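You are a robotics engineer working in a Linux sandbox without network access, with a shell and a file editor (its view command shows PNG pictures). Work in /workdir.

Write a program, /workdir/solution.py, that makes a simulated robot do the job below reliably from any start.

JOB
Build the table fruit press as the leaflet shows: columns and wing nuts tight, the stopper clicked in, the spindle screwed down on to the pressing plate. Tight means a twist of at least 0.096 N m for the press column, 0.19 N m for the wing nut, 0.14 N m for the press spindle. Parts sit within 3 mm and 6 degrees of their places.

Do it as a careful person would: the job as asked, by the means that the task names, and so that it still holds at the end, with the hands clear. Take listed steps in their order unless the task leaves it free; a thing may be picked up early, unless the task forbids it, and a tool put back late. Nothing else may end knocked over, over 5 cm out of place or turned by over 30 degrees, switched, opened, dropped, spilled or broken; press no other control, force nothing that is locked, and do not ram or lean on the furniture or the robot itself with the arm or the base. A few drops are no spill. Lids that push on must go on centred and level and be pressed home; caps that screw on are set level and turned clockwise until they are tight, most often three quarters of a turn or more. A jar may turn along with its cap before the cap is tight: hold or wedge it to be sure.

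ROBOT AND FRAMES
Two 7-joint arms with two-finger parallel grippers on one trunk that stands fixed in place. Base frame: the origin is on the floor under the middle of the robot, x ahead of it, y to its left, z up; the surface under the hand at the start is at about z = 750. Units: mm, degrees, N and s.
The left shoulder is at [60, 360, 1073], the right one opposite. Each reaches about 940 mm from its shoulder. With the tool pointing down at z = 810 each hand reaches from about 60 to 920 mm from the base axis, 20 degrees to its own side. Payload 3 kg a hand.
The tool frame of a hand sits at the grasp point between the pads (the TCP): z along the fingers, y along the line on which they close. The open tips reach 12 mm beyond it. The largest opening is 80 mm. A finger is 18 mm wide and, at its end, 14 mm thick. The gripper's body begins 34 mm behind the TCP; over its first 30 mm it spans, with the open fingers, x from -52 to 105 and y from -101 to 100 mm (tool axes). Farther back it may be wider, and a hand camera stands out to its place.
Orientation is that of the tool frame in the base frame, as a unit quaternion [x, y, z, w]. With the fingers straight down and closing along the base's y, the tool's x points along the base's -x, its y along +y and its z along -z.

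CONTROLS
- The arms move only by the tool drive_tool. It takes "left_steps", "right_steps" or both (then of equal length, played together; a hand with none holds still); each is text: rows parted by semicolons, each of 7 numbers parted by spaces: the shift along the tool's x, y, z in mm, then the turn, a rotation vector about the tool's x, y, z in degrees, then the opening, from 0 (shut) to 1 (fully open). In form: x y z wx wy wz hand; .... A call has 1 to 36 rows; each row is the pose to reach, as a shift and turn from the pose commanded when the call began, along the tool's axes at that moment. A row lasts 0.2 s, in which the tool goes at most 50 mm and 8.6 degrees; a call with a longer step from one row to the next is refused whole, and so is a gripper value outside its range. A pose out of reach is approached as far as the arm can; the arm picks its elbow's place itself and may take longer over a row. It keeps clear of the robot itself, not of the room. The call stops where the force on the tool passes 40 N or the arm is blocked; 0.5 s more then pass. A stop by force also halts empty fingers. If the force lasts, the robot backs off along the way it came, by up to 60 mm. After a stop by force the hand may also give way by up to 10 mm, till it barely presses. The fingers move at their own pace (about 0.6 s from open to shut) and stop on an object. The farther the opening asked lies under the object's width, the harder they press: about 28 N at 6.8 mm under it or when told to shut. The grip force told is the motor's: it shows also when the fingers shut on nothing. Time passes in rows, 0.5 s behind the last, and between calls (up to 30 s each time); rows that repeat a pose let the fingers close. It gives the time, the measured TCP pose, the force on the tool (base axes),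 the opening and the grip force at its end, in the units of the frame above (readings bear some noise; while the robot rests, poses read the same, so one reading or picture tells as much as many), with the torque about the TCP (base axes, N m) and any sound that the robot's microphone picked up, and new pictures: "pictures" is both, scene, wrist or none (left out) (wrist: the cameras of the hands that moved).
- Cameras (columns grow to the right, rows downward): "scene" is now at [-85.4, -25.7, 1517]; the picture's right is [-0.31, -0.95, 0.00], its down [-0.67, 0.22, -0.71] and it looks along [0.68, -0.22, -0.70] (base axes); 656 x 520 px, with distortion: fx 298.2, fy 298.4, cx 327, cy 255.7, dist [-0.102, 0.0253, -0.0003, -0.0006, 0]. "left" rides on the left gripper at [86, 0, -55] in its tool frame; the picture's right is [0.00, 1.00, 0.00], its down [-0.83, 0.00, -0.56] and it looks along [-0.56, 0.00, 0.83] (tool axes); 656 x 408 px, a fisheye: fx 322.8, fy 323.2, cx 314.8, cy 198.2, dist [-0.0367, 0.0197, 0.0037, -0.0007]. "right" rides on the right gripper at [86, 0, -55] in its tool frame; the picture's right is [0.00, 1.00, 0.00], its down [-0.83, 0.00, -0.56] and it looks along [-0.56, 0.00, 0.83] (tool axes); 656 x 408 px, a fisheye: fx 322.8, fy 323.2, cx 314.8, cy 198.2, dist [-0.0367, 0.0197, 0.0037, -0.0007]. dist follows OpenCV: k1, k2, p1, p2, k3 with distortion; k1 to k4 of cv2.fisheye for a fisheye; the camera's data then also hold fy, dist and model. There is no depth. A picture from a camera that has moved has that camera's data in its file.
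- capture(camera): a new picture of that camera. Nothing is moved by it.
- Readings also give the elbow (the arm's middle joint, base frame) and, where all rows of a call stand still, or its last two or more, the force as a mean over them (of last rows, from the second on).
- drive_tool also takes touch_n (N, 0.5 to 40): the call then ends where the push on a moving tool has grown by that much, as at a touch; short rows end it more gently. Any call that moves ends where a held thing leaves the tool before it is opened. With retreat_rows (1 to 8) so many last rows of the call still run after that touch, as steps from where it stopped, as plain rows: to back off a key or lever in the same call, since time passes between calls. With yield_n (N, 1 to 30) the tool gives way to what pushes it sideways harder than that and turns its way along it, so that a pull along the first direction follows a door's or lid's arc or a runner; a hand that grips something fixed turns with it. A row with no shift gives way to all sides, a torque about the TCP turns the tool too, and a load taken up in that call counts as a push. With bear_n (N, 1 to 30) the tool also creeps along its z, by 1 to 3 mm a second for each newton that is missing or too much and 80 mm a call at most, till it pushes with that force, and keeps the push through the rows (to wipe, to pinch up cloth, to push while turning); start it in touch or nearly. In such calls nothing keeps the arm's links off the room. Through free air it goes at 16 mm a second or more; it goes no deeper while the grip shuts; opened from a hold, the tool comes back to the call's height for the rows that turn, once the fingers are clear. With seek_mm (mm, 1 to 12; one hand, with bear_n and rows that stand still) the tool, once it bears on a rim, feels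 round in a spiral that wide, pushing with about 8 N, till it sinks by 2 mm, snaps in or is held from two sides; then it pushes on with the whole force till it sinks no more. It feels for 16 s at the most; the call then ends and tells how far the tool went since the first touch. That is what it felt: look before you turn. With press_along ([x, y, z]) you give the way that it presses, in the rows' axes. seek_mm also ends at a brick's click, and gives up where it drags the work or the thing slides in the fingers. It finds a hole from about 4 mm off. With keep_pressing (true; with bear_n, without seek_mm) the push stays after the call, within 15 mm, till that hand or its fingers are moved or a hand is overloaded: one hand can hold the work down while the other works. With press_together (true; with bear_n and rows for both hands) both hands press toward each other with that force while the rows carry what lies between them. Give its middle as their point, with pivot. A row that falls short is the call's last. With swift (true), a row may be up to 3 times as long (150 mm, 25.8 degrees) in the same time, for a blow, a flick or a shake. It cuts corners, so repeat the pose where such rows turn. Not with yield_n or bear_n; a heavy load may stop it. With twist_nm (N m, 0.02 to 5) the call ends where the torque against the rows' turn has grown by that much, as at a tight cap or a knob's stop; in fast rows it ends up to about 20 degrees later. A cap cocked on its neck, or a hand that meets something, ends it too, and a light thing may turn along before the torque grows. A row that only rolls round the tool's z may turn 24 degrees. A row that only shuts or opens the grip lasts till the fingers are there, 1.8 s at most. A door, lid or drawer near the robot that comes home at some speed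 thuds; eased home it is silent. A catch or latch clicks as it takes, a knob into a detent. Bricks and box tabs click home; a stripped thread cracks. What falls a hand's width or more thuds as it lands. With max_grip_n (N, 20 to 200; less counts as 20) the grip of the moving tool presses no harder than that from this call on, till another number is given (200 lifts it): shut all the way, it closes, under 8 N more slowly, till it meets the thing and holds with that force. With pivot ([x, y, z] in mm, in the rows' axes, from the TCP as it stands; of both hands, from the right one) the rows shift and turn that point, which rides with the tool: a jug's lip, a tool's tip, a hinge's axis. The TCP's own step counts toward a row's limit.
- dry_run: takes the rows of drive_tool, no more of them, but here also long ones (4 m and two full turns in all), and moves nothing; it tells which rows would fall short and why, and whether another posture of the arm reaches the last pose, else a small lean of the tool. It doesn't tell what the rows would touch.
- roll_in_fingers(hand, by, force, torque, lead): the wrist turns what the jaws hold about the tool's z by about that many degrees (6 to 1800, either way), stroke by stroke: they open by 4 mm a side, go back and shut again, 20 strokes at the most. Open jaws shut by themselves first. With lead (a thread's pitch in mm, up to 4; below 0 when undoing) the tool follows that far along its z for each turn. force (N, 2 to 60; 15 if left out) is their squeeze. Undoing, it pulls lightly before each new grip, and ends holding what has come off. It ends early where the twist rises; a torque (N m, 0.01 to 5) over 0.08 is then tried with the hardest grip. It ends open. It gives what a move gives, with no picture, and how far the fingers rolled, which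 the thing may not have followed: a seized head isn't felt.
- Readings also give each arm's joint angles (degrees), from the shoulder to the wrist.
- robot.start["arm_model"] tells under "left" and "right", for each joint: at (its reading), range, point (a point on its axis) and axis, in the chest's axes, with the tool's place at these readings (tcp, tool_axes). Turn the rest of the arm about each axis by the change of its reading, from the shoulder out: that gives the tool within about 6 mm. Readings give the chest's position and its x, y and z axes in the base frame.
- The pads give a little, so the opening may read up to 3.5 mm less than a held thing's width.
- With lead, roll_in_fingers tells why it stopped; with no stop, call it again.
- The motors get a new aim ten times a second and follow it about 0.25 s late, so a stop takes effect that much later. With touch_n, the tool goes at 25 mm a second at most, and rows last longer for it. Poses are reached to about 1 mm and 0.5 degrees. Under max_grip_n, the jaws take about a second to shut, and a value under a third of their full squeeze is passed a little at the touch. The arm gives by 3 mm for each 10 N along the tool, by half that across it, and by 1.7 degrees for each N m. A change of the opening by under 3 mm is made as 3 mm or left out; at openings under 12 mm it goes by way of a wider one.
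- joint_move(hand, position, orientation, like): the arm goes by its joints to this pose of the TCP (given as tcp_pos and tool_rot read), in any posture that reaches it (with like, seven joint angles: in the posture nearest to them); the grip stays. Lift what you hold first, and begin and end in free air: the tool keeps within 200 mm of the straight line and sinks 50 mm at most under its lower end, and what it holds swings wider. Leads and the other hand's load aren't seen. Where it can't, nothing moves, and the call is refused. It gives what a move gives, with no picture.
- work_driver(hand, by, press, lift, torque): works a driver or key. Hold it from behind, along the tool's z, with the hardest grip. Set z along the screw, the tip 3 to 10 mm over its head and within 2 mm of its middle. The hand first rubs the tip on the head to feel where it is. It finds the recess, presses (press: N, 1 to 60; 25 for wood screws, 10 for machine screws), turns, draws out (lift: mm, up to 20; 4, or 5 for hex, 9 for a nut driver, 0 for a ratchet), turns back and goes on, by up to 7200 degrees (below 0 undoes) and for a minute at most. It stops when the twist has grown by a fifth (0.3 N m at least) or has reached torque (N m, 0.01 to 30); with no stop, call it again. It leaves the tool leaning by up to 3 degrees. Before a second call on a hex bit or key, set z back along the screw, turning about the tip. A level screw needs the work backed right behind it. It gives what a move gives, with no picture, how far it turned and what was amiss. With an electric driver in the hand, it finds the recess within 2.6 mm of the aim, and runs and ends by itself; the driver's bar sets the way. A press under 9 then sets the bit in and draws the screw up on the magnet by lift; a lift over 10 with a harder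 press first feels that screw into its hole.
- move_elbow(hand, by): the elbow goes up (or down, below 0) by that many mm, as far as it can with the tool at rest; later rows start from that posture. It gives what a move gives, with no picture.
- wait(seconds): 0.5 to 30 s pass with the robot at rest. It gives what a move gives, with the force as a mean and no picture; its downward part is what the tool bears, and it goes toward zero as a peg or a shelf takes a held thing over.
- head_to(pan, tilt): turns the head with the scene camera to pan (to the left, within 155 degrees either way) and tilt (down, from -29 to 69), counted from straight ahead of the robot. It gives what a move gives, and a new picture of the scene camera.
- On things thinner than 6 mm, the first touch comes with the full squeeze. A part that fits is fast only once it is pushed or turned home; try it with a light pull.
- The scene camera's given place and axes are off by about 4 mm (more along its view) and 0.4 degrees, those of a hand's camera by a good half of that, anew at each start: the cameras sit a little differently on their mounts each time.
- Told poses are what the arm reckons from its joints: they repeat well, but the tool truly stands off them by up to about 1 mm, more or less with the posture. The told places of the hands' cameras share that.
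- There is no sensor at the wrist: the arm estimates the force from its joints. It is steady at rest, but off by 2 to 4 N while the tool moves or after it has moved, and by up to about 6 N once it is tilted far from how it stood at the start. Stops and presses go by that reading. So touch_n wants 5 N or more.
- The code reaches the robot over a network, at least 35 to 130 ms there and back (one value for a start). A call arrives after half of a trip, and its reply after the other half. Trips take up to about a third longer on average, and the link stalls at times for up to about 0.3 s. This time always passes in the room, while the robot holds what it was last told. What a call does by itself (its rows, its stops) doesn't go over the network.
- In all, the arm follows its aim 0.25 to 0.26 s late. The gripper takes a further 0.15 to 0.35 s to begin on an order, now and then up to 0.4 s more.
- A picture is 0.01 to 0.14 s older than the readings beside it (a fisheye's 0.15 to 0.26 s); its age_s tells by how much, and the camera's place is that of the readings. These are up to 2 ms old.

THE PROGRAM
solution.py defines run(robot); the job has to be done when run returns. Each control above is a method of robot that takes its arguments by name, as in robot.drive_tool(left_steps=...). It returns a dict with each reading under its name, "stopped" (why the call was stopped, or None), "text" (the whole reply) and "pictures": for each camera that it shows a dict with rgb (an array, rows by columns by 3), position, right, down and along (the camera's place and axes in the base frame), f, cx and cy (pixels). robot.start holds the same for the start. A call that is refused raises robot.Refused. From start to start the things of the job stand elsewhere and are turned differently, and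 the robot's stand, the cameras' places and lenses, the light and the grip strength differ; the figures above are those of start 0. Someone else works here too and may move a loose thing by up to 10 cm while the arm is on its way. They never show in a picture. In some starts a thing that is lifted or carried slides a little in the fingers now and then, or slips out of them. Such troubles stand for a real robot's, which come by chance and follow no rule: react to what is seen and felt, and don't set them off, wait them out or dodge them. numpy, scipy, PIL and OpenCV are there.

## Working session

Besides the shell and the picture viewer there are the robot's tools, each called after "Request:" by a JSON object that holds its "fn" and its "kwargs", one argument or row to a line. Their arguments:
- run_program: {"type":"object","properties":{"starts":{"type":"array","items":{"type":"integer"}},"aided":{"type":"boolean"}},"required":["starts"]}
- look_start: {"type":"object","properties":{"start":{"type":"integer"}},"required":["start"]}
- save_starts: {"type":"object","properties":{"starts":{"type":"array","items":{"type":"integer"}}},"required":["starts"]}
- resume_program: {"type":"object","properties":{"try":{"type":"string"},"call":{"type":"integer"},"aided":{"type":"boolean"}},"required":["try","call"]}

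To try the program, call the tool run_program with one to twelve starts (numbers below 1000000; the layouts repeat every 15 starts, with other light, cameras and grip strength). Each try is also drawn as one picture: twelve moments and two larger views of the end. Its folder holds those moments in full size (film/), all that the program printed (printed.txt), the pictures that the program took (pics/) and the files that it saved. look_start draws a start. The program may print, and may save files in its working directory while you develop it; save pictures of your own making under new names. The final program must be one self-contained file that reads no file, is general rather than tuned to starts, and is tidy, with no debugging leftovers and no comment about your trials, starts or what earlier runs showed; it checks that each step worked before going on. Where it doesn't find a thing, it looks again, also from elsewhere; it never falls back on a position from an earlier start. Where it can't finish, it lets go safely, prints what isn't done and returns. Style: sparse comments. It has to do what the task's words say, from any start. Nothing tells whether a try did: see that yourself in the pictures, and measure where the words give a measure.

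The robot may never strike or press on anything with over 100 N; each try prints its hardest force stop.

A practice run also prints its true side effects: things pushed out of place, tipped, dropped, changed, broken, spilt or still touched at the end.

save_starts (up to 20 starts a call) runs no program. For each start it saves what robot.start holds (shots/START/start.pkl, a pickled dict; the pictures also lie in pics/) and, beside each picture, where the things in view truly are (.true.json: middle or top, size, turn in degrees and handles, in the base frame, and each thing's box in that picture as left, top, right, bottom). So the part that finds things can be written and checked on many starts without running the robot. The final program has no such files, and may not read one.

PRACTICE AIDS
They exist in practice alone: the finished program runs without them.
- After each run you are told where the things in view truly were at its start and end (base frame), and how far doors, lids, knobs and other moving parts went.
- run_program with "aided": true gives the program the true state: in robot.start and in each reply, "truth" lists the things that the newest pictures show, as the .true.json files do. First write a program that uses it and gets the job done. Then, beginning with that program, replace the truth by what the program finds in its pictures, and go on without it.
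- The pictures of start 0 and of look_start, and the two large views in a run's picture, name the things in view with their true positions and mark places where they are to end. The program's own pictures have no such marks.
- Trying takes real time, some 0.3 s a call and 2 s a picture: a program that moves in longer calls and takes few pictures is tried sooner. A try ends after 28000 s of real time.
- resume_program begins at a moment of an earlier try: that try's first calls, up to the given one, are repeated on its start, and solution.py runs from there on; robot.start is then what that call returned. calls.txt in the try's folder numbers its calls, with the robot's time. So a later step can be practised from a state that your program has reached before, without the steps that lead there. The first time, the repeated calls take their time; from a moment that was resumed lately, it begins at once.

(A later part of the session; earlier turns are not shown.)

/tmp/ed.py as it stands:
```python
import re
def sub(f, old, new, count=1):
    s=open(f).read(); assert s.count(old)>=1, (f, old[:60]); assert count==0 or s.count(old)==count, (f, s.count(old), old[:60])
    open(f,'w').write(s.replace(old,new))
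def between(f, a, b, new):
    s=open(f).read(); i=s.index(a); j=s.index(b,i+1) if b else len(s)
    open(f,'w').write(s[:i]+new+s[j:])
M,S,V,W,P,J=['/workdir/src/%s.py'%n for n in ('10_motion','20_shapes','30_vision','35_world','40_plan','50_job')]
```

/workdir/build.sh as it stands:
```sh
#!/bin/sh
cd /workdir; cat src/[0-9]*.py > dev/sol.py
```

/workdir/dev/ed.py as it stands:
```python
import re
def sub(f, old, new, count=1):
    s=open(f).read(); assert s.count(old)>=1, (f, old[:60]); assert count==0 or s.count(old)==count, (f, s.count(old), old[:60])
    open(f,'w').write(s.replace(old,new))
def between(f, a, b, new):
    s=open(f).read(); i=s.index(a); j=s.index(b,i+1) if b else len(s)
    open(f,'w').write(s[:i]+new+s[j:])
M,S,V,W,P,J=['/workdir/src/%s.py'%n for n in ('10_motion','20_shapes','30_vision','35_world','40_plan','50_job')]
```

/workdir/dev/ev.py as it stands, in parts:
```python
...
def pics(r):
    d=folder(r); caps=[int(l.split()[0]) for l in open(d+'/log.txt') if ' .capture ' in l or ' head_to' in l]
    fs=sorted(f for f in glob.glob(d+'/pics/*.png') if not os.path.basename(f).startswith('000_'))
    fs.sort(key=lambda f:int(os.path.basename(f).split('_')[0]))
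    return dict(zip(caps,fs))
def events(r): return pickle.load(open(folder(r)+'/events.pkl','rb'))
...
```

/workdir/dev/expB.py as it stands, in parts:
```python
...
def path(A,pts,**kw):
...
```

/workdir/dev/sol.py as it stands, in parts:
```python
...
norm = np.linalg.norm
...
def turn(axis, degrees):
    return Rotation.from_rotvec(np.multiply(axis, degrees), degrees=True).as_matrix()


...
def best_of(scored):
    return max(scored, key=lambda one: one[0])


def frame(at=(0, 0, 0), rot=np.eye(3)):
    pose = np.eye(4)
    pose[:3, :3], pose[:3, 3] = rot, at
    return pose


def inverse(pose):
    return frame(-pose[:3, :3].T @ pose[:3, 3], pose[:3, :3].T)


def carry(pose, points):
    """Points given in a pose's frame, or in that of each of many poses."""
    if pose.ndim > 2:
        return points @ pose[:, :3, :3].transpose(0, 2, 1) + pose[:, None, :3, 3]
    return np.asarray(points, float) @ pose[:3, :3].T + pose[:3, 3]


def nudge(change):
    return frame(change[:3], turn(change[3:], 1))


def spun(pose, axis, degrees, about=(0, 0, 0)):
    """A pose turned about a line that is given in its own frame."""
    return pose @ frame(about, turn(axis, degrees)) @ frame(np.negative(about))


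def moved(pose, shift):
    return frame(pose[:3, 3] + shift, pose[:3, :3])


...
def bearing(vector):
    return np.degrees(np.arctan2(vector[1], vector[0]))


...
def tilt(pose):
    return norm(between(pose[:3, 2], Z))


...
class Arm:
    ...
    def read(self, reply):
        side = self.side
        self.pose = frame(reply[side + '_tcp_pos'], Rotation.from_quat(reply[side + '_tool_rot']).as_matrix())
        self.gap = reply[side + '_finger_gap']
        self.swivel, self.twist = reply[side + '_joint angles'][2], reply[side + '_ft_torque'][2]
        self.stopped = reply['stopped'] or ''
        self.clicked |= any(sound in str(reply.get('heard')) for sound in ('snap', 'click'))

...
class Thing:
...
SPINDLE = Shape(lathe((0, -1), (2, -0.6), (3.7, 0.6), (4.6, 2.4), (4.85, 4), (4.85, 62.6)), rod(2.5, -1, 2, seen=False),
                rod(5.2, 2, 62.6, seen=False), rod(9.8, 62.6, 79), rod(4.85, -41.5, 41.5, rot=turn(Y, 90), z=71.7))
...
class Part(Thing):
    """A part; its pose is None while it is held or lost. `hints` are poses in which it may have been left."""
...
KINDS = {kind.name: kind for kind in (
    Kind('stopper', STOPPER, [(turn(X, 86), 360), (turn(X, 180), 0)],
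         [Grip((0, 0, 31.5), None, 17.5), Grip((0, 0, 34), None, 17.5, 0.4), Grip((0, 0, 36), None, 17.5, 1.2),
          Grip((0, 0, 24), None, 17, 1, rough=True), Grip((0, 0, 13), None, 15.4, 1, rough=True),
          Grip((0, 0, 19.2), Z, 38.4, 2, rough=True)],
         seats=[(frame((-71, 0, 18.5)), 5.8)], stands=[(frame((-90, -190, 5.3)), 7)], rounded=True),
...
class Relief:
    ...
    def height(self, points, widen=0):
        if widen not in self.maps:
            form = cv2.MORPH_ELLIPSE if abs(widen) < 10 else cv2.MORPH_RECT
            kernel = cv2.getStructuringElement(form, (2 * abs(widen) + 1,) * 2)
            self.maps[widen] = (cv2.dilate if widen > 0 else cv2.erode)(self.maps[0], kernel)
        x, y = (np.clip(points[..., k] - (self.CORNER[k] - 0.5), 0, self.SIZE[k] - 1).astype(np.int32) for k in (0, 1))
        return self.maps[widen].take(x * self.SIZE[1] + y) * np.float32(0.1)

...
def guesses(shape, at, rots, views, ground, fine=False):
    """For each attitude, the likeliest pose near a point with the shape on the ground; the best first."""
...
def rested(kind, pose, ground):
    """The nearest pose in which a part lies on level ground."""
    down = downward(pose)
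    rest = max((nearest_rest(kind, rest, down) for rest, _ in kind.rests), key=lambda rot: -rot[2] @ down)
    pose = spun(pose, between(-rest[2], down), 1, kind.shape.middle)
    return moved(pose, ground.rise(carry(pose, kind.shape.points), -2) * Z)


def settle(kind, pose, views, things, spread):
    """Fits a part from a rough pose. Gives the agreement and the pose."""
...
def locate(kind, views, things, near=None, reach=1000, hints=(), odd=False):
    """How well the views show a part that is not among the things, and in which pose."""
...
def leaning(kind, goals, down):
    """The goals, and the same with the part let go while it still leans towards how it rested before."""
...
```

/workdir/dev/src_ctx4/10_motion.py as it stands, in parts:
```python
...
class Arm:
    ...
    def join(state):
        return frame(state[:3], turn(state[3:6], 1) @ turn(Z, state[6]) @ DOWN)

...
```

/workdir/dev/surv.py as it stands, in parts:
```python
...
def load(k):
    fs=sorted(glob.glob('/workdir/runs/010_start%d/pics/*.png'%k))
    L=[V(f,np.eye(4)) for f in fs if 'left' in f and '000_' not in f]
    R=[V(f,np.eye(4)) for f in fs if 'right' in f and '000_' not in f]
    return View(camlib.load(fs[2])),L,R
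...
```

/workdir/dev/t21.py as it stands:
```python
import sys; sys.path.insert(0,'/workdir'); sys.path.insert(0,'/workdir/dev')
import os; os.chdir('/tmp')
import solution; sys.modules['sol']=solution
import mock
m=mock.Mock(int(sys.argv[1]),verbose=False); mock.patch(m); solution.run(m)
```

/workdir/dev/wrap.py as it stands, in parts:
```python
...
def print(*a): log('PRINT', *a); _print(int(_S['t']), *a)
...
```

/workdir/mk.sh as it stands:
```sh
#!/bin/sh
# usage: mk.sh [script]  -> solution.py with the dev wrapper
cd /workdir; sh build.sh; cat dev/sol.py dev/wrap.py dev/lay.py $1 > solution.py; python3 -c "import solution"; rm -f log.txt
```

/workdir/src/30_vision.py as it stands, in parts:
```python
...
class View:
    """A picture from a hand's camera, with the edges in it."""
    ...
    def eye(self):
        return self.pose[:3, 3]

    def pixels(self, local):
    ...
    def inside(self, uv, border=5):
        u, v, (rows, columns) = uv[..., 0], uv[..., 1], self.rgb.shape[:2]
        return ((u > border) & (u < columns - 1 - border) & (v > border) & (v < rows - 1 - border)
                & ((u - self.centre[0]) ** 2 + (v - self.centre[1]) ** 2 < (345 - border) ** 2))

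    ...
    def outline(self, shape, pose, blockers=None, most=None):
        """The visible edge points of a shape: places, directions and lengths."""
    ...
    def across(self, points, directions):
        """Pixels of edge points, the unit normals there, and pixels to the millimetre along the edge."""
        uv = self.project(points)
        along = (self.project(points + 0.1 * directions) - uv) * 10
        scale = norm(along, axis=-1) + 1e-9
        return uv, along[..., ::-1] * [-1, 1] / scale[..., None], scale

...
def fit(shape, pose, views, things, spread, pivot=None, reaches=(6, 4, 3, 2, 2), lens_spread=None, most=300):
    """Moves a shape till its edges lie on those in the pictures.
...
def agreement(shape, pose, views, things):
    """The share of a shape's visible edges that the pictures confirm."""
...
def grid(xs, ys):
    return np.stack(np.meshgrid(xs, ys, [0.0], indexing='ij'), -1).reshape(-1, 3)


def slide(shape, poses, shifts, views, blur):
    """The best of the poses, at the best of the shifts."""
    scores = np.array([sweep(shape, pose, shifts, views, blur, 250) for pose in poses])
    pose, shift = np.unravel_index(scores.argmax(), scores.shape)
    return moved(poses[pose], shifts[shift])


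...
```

View /tmp/ev.png

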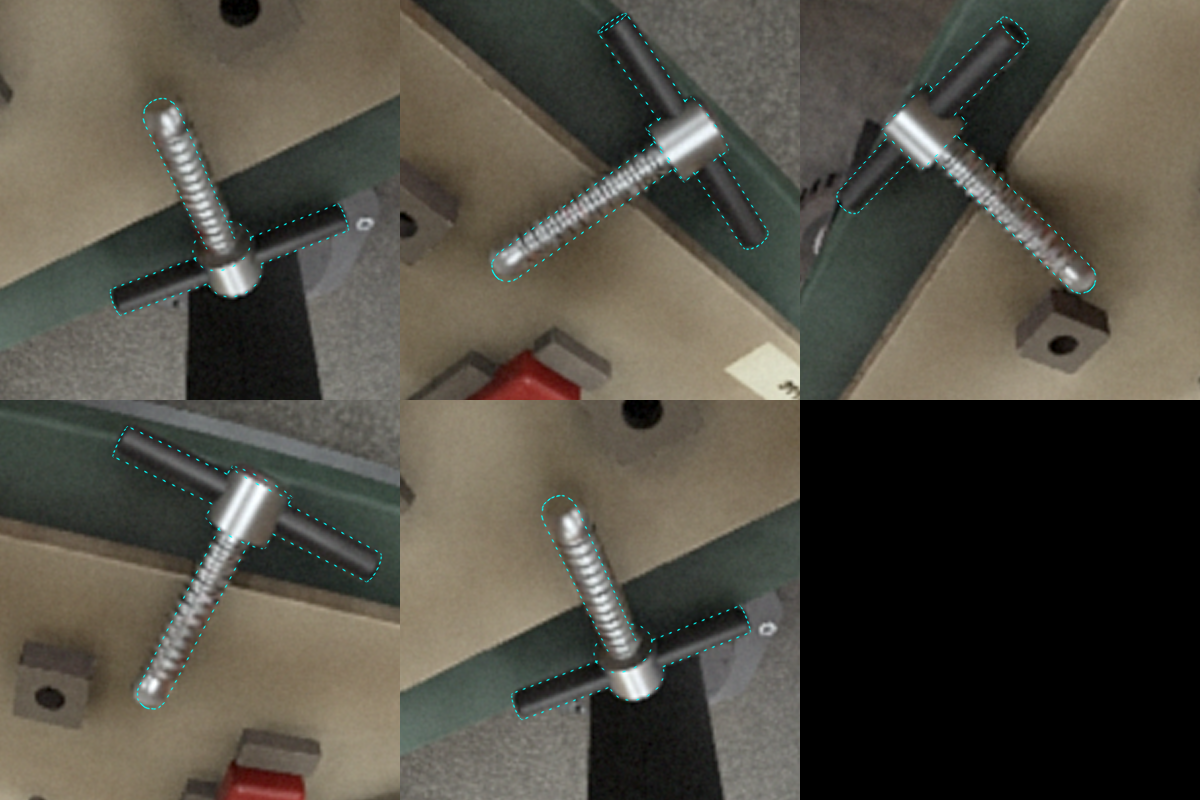

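```bash
cd /workdir/dev; cp -r ../src ../src_ctx9a; python3 - <<'E'
from ed import *
between(V,'def sweep(','def grid(','''def displaced(points, changes, about):
    """Points after each of many small changes: shifts, or shifts and turns about a point."""
    points, changes = np.float32(points.T)[:, None], np.float32(changes.T)[..., None]
    swing = np.cross(np.radians(changes[3:]), points - np.float32(about)[:, None, None], axis=0) if len(changes) > 3 else 0
    return np.moveaxis(points + changes[:3] + swing, 0, -1)


def sweep(shape, pose, changes, views, blur, most=None):
    """How well the pictures bear out a shape after each of the small changes."""
    good, shown = np.zeros(len(changes)), 40
    for view in views:
        points, directions, lengths = view.outline(shape, pose, np.zeros((0, 18, 4)), most or int(50 + shape.radius))
        if len(points):
            _, normals, scale = view.across(points, directions)
            into = inverse(view.pose)
            local = (changes.reshape(-1, 3) @ view.pose[:3, :3]).reshape(changes.shape)
            uv = view.pixels(displaced(carry(into, points), local, carry(into @ pose, shape.middle)))
            support = view.support(uv, normals, blur * view.focal[0] / norm(points - view.eye, axis=1).mean())
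            good += (support * view.inside(uv)) @ (lengths * scale)
            shown += lengths @ scale
    return good / shown


''')
between(W,'def guesses(','def nearest_rest','''def guesses(shape, at, rots, views, ground):
    """For each attitude, the likeliest pose near a point with the shape on the ground; the best first."""
    step = 1.2 + shape.radius / 17
    shifts, found = grid(*[step * np.arange(-7, 8)] * 2), []
    for rot in rots:
        pose = frame(at - rot @ shape.middle, rot)
        points = carry(pose, shape.points[::len(shape.points) // 80 + 1])
        rise = ground.rise(points + shifts[:, None], -3)
        scores = sweep(shape, moved(pose, np.median(rise) * Z), shifts + np.outer(rise - np.median(rise), Z), views, 0.7 * step)
        best = scores.argmax()
        found.append((scores[best], moved(pose, shifts[best] + rise[best] * Z)))
    return sorted(found, key=lambda guess: -guess[0])


def anneal(shape, pose, views, ground):
    """The likeliest pose near this one with the shape on the ground, leaning or not, by a shrinking cloud of tries."""
    chance, scatter = np.random.default_rng(0), np.diag([4.0, 4, 1, 11, 11, 8]) ** 2
    for blur in np.geomspace(2 + shape.radius / 30, 0.5, 16):
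        changes, middle = chance.multivariate_normal(np.zeros(6), scatter, 400), carry(pose, shape.middle)
        rise = ground.rise(displaced(carry(pose, shape.points[::len(shape.points) // 250 + 1]), changes, middle), -1)
        changes[:, 2] += rise - np.clip(rise, -2, 1.5)
        best = changes[np.argsort(-sweep(shape, pose, changes, views, blur, 200))[:40]]
        scatter = (scatter + best.T @ best / len(best)) / 2
        pose = frame(middle) @ nudge(best.mean(0)) @ frame(-middle) @ pose
    return pose


''')
between(W,'def settle(','def locate(','''def settle(kind, pose, views, things, spread, rough=True):
    """Fits a part. Gives the agreement and the pose."""
    shape = kind.shape
    pivot = frame(carry(pose, shape.middle), turn(Z, bearing(pose[:3, 2])))
    if rough:
        pose = fit(shape, pose, views, things, spread, pivot, (7, 5, 4, 3))
        if not kind.rounded and tilt(pose) < 30:
            pose = slide(shape, [spun(pose, Z, a) for a in range(0, 180, 5)], np.zeros((1, 3)), views, 1.2)
    pose = fit(shape, pose, views, things, spread, pivot, (4, 3, 2, 2) if rough else (2, 2))
    taken = any(norm(carry(pose, shape.middle) - thing.middle) < 9 for thing in things if thing.shape is shape)
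    return 0 if taken else agreement(shape, pose, views, things), pose


def polish(kind, pose, views, things, ground):
    """Fits a part as lying level and, in doubt, as leaning."""
    shape = kind.shape
    best = settle(kind, rested(kind, pose, ground), views, things, (4, 4, 0.01, 4 if shape is SPINDLE else 0.01, 0.01, 10))
    if best[0] < kind.least + 0.05 or shape is SPINDLE or np.ptp(ground.height(carry(best[1], shape.points))) > 1:
        for start in (pose, best[1]):
            score, found = settle(kind, anneal(shape, start, views, ground), views, things, (2, 2, 2, 3, 3, 3), False)
            best = best_of([best, (score - 0.04, found)])
    rise = ground.rise(carry(best[1], shape.points), -2)
    return best[0], moved(best[1], rise * Z) if abs(rise) < 2.5 else best[1]


''')
E
sh ../build.sh; cat > t30.py <<'E'
"""all find events again, present code against src_ctx9a: python3 t30.py GLOB SHAPES"""
from ev import *
import importlib.util
open('/tmp/sol9a.py','w').write(''.join(open(f).read() for f in sorted(glob.glob('/workdir/src_ctx9a/*.py'))))
sys.path.insert(0,'/tmp'); import sol9a
def go(m,run,k):
    e=events(run)[k]; P=pics(run); views=[]
    for n,side,pose,gap in e['views']:
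        v=m.View(camlib.load(P[n]),np.eye(4),gap); v.pose=pose; views.append(v)
    kinds={v.shape:v for v in m.KINDS.values()}; shape=getattr(m,e['shape'])
    things=[m.Part(kinds[getattr(m,s)],p) if getattr(m,s) in kinds else m.Thing(getattr(m,s),p) for s,p in e['things']]
    t=time.time(); r=m.locate(kinds[shape],views,things,carry(e['p1'],shape.middle),160); return (*r,time.time()-t,shape)
for d in sorted(glob.glob('/workdir/runs/'+sys.argv[1])):
    run=os.path.basename(d)
    for k,e in enumerate(events(run)):
        if e['tag']=='find' and e['shape'] in sys.argv[2] and len(e['views'])<4 and e['p1'] is not None:
            a,b=go(sol9a,run,k),go(sol,run,k)
            if a[1] is None or b[1] is None: print(run,k,a[:2],b[:2]); continue
            print(run[-2:],k,e['shape'],'%.2f -> %.2f'%(a[0],b[0]),'tilt %.0f -> %.0f'%(tilt(a[1]),tilt(b[1])),'d %.1f'%norm(carry(a[1],a[3].middle)-carry(b[1],b[3].middle)),'%.1fs -> %.1fs'%(a[2],b[2]),flush=True)
E
(timeout 570 python3 t30.py '014_*' SPINDLE > /tmp/a.txt 2>&1 &); timeout 570 python3 t30.py '014_*' 'STOPPER NUT SLAT HOOP PLATE BAR' > /tmp/b.txt 2>&1; cat /tmp/a.txt /tmp/b.txt
```

```text
15 46 SPINDLE 0.42 -> 0.39 tilt 83 -> 86 d 2.3 1.6s -> 2.0s
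15 53 SPINDLE 0.14 -> 0.14 tilt 86 -> 86 d 0.0 8.3s -> 10.4s
16 9 SPINDLE 0.30 -> 0.32 tilt 76 -> 76 d 0.1 6.5s -> 9.1s
16 10 SPINDLE 0.35 -> 0.35 tilt 75 -> 75 d 0.1 4.1s -> 2.7s
16 12 SPINDLE 0.32 -> 0.34 tilt 75 -> 75 d 0.1 6.3s -> 2.0s
16 13 SPINDLE 0.35 -> 0.35 tilt 75 -> 75 d 0.0 3.9s -> 2.7s
16 15 SPINDLE 0.29 -> 0.35 tilt 73 -> 75 d 2.5 7.9s -> 1.8s
17 117 SPINDLE 0.32 -> 0.33 tilt 84 -> 90 d 1.9 13.5s -> 1.8s
17 122 SPINDLE 0.33 -> 0.38 tilt 86 -> 86 d 2.0 6.4s -> 1.4s
17 123 SPINDLE 0.35 -> 0.36 tilt 88 -> 86 d 2.3 1.1s -> 1.4s
19 9 SPINDLE 0.35 -> 0.35 tilt 109 -> 109 d 0.0 1.4s -> 1.7s
19 122 SPINDLE 0.35 -> 0.35 tilt 108 -> 108 d 0.1 1.2s -> 1.7s
20 9 SPINDLE 0.35 -> 0.34 tilt 82 -> 86 d 5.1 1.3s -> 1.7s
20 26 SPINDLE 0.31 -> 0.31 tilt 86 -> 87 d 0.5 10.6s -> 14.6s
20 31 SPINDLE 0.33 -> 0.34 tilt 86 -> 86 d 0.3 1.2s -> 1.6s
22 38 SPINDLE 0.36 -> 0.36 tilt 87 -> 87 d 0.0 1.6s -> 1.7s
22 40 SPINDLE 0.34 -> 0.35 tilt 88 -> 87 d 0.7 1.1s -> 1.7s
23 46 SPINDLE 0.35 -> 0.36 tilt 86 -> 87 d 1.0 1.7s -> 2.0s
25 51 SPINDLE 0.26 -> 0.29 tilt 96 -> 104 d 2.8 10.9s -> 14.1s
25 52 SPINDLE 0.19 -> 0.27 tilt 99 -> 104 d 2.8 16.2s -> 19.8s
25 54 SPINDLE 0.20 -> 0.28 tilt 94 -> 110 d 8.0 9.2s -> 11.3s
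26 9 SPINDLE 0.43 -> 0.44 tilt 81 -> 81 d 0.1 1.2s -> 1.2s
26 39 SPINDLE 0.40 -> 0.43 tilt 86 -> 81 d 0.8 0.9s -> 1.1s
26 41 SPINDLE 0.37 -> 0.41 tilt 79 -> 81 d 0.8 1.5s -> 1.2s
26 45 SPINDLE 0.28 -> 0.30 tilt 77 -> 77 d 0.4 10.8s -> 13.6s
26 46 SPINDLE 0.30 -> 0.30 tilt 78 -> 78 d 0.1 12.1s -> 15.5s
26 51 SPINDLE 0.32 -> 0.37 tilt 89 -> 86 d 3.1 6.1s -> 1.6s
26 55 SPINDLE 0.28 -> 0.27 tilt 87 -> 86 d 0.4 4.8s -> 6.8s
15 25 PLATE 0.54 -> 0.54 tilt 0 -> 0 d 0.0 1.0s -> 1.1s
15 38 NUT 0.36 -> 0.36 tilt 0 -> 0 d 0.0 0.7s -> 0.8s
16 19 STOPPER 0.45 -> 0.45 tilt 86 -> 86 d 0.0 0.3s -> 0.3s
16 24 STOPPER 0.42 -> 0.42 tilt 86 -> 86 d 0.0 0.9s -> 1.1s
16 58 SLAT 0.51 -> 0.51 tilt 90 -> 90 d 0.0 1.0s -> 1.2s
16 59 SLAT 0.48 -> 0.47 tilt 90 -> 90 d 0.0 1.3s -> 1.7s
17 12 STOPPER 0.37 -> 0.37 tilt 86 -> 86 d 0.0 0.6s -> 0.5s
17 100 HOOP 0.52 -> 0.52 tilt 10 -> 10 d 0.0 1.2s -> 1.1s
17 108 PLATE 0.47 -> 0.47 tilt 0 -> 0 d 0.0 0.9s -> 1.0s
19 13 STOPPER 0.43 -> 0.43 tilt 86 -> 86 d 0.0 0.3s -> 0.3s
19 18 STOPPER 0.44 -> 0.44 tilt 86 -> 86 d 0.0 0.3s -> 0.3s
19 106 HOOP 0.53 -> 0.52 tilt 9 -> 9 d 0.0 1.1s -> 1.1s
19 113 PLATE 0.49 -> 0.49 tilt 0 -> 0 d 0.0 0.9s -> 1.1s
20 13 STOPPER 0.50 -> 0.50 tilt 86 -> 86 d 0.0 0.3s -> 0.3s
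20 20 NUT 0.26 -> 0.28 tilt 97 -> 93 d 0.2 12.8s -> 15.3s
20 25 NUT 0.36 -> 0.36 tilt 0 -> 0 d 0.0 0.6s -> 0.6s
22 12 STOPPER 0.48 -> 0.48 tilt 86 -> 86 d 0.0 1.4s -> 1.7s
22 17 STOPPER 0.37 -> 0.37 tilt 86 -> 86 d 0.0 0.4s -> 0.4s
22 27 NUT 0.29 -> 0.29 tilt 122 -> 123 d 0.1 4.4s -> 4.5s
22 32 NUT 0.37 -> 0.37 tilt 124 -> 124 d 0.0 0.6s -> 0.7s
22 37 NUT 0.42 -> 0.42 tilt 0 -> 0 d 0.0 0.9s -> 0.9s
22 122 HOOP 0.51 -> 0.51 tilt 0 -> 0 d 0.0 0.4s -> 0.4s
23 26 PLATE 0.50 -> 0.50 tilt 0 -> 0 d 0.0 0.4s -> 0.4s
23 39 NUT 0.39 -> 0.39 tilt 0 -> 0 d 0.0 0.9s -> 1.0s
25 12 STOPPER 0.43 -> 0.43 tilt 86 -> 86 d 0.0 0.4s -> 0.3s
25 25 PLATE 0.44 -> 0.44 tilt 0 -> 0 d 0.0 0.8s -> 0.8s
25 35 BAR 0.55 -> 0.56 tilt 5 -> 4 d 0.1 1.6s -> 1.6s
25 42 NUT 0.42 -> 0.42 tilt 0 -> 0 d 0.0 0.4s -> 0.4s
26 13 STOPPER 0.43 -> 0.43 tilt 86 -> 86 d 0.0 0.3s -> 0.3s
26 18 STOPPER 0.49 -> 0.49 tilt 86 -> 86 d 0.0 0.3s -> 0.2s
26 28 NUT 0.34 -> 0.36 tilt 123 -> 123 d 0.2 0.6s -> 0.7s
26 33 NUT 0.37 -> 0.37 tilt 124 -> 124 d 0.0 0.6s -> 0.6s
26 38 NUT 0.40 -> 0.40 tilt 0 -> 0 d 0.0 0.4s -> 0.4s
27 12 STOPPER 0.40 -> 0.43 tilt 125 -> 125 d 0.0 0.7s -> 0.7s
27 17 STOPPER 0.32 -> 0.32 tilt 86 -> 86 d 0.0 2.3s -> 2.9s
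27 19 STOPPER 0.32 -> 0.32 tilt 86 -> 86 d 0.0 2.8s -> 3.4s
27 60 SLAT 0.33 -> 0.33 tilt 0 -> 0 d 0.0 1.2s -> 1.2s
27 82 SLAT 0.31 -> 0.27 tilt 89 -> 0 d 152.8 11.7s -> 14.9s
27 83 SLAT 0.22 -> 0.23 tilt 0 -> 90 d 148.7 20.2s -> 25.7s
27 85 SLAT 0.33 -> 0.33 tilt 0 -> 0 d 0.0 16.1s -> 19.0s
28 12 STOPPER 0.38 -> 0.38 tilt 86 -> 86 d 0.0 1.3s -> 1.6s
28 22 NUT 0.32 -> 0.32 tilt 125 -> 124 d 2.2 10.9s -> 13.1s
28 27 NUT 0.48 -> 0.48 tilt 0 -> 0 d 0.0 1.0s -> 1.0s
28 119 HOOP 0.50 -> 0.50 tilt 9 -> 9 d 0.1 1.4s -> 1.2s
28 127 PLATE 0.45 -> 0.45 tilt 0 -> 0 d 0.0 1.0s -> 1.1s
29 12 STOPPER 0.41 -> 0.41 tilt 86 -> 86 d 0.0 0.4s -> 0.4s
29 18 STOPPER 0.44 -> 0.44 tilt 86 -> 86 d 0.0 0.4s -> 0.3s
29 23 STOPPER 0.42 -> 0.42 tilt 86 -> 86 d 0.0 0.3s -> 0.3s
29 25 STOPPER 0.36 -> 0.36 tilt 86 -> 86 d 0.0 0.6s -> 0.7s
29 76 SLAT 0.46 -> 0.46 tilt 90 -> 90 d 0.0 2.1s -> 2.7s
29 77 SLAT 0.43 -> 0.43 tilt 90 -> 90 d 0.0 4.4s -> 5.0s
29 78 SLAT 0.45 -> 0.45 tilt 90 -> 90 d 0.0 2.3s -> 2.8s
29 79 SLAT 0.48 -> 0.48 tilt 90 -> 90 d 0.0 3.7s -> 4.4s
29 80 SLAT 0.42 -> 0.42 tilt 89 -> 89 d 0.1 2.2s -> 2.5s
29 81 SLAT 0.47 -> 0.47 tilt 90 -> 90 d 0.0 2.2s -> 2.9s
29 82 SLAT 0.43 -> 0.43 tilt 90 -> 89 d 0.9 2.5s -> 2.7s
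29 83 SLAT 0.46 -> 0.46 tilt 90 -> 90 d 0.0 2.1s -> 2.4s
29 84 SLAT 0.40 -> 0.40 tilt 89 -> 89 d 0.0 2.0s -> 2.5s
29 85 SLAT 0.47 -> 0.47 tilt 90 -> 90 d 0.0 2.9s -> 3.8s
29 86 SLAT 0.43 -> 0.43 tilt 90 -> 90 d 0.1 2.3s -> 2.7s
29 87 SLAT 0.48 -> 0.48 tilt 90 -> 90 d 0.0 3.0s -> 3.8s
```

```bash
cd /workdir/dev; python3 - <<'E'
from ed import *
sub(W,"best = best_of([best, (score - 0.04, found)])","best = best_of([best, (score - (0.01 if shape is SPINDLE else 0.04), found)])")
E
cd ..; sh mk.sh; cd dev; (for r in 16 20 25 27; do python3 t22.py 014_start$r; done > /tmp/a.txt 2>&1 &) ; python3 t21.py 7 | tail; tail -5 /tmp/log.txt; sleep 45; cat /tmp/a.txt
```

```text
89 in confirm
    if self.inspect(part, views) and self.sits(part, part.seat, home):
       ~~~~~~~~~~~~^^^^^^^^^^^^^
  File "/workdir/solution.py", line 1879, in w
    p0 = part.pose; _S['ag'] = []; r = _insp(s, part, views); _ev('inspect', part.shape, views, s.things(part), p0, part.pose, max(_S['ag'])); return r
                                                                                                                               ~~~^^^^^^^^^^
ValueError: max() iterable argument is empty

  File "/workdir/solution.py", line 1879, in w
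    p0 = part.pose; _S['ag'] = []; r = _insp(s, part, views); _ev('inspect', part.shape, views, s.things(part), p0, part.pose, max(_S['ag'])); return r
                                                                                                                               ~~~^^^^^^^^^^
ValueError: max() iterable argument is empty

base (87, 86)
hoop 0.45 (array([815.43, 262.86, 764.22]), 2) 5.0s (194, 194)
plate 0.45 (array([ 698.92, -478.37,  759.89]), 15) 4.5s (194, 194)
spindle 0.33 (array([ 470.45, -472.93,  754.04]), 76) 4.8s (194, 194)
nut 0.36 (array([ 741.69, -299.34,  761.5 ]), 0) 1.4s (194, 194)
nut 0.40 (array([ 676.35, -310.02,  761.5 ]), 0) 11.2s (196, 196)
stopper 0.33 (array([ 800.94, -248.47,  768.67]), 86) 8.6s (199, 199)
cpu 44.2691113948822 (176, 199)
28 28 SPINDLE 0.43 -> 0.44 tilt 85 -> 85 d 0.2 1.1s -> 1.5s
28 33 SPINDLE 0.44 -> 0.44 tilt 86 -> 86 d 0.0 0.4s -> 1.2s
28 35 SPINDLE 0.41 -> 0.42 tilt 86 -> 87 d 0.4 1.5s -> 3.9s
```

```bash
cd /workdir/dev; sed -i "s/max(_S\['ag'\]))/max(_S['ag'], default=0))/" wrap.py; cd ..; sh mk.sh; cd dev; python3 t21.py 7 | tail -3; tail -3 /tmp/log.txt; cat /tmp/a.txt | tr -d '\0' | grep -v SPINDLE; cat lay.py | head -30
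```

```text
812 The press is built.
 679  809.2   .dry right every row is in reach
 680  812.6   .r park/go n14 [ 380. -540. 1100.] L0 Y0 g80.0 F [0 0 0] T0.00 q [0, 0, 0]   
 680  812.6 PRINT The press is built.
base (87, 86)
hoop 0.45 (array([815.43, 262.86, 764.22]), 2) 5.0s (194, 194)
plate 0.45 (array([ 698.92, -478.37,  759.89]), 15) 4.5s (194, 194)
spindle 0.33 (array([ 470.45, -472.93,  754.04]), 76) 4.8s (194, 194)
nut 0.36 (array([ 741.69, -299.34,  761.5 ]), 0) 1.4s (194, 194)
nut 0.40 (array([ 676.35, -310.02,  761.5 ]), 0) 11.2s (196, 196)
stopper 0.33 (array([ 800.94, -248.47,  768.67]), 86) 8.6s (199, 199)
cpu 44.2691113948822 (176, 199)
base (87, 86)
hoop 0.53 (array([825.95, 233.56, 762.18]), 0) 4.6s (196, 196)
plate 0.55 (array([ 912.29, -509.31,  761.8 ]), 0) 3.1s (196, 196)
spindle 0.34 (array([ 856.77, -376.71,  768.05]), 87) 3.6s (196, 196)
nut 0.36 (array([ 602.67, -480.21,  761.8 ]), 0) 21.9s (200, 200)
nut 0.31 (array([ 584.93, -377.96,  760.82]), 102) 33.8s (200, 200)
stopper 0.37 (array([ 765.74, -538.85,  768.93]), 86) 2.6s (201, 201)
cpu 73.90452671051025 (201, 201)
_LAY={0:(763,124,792,-420),1:(816,263,699,-492),2:(790,272,643,-485),3:(792,123,747,-505),4:(802,166,720,-584),5:(827,233,911,-512),6:(782,284,798,-396),7:(737,219,723,-430),8:(727,159,715,-435),9:(690,173,650,-592),10:(756,310,777,-326),11:(825,237,723,-419),12:(752,245,793,-280),13:(838,385,658,-410),14:(829,198,809,-532)}
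def layout(job):
    h,p=[job.of_kind(n)[0] for n in ('hoop','plate')]
    return min(_LAY,key=lambda k:sum(norm(np.subtract(a,t.middle[:2])) for a,t in ((_LAY[k][:2],h),(_LAY[k][2:],p)) if t.pose is not None))
```

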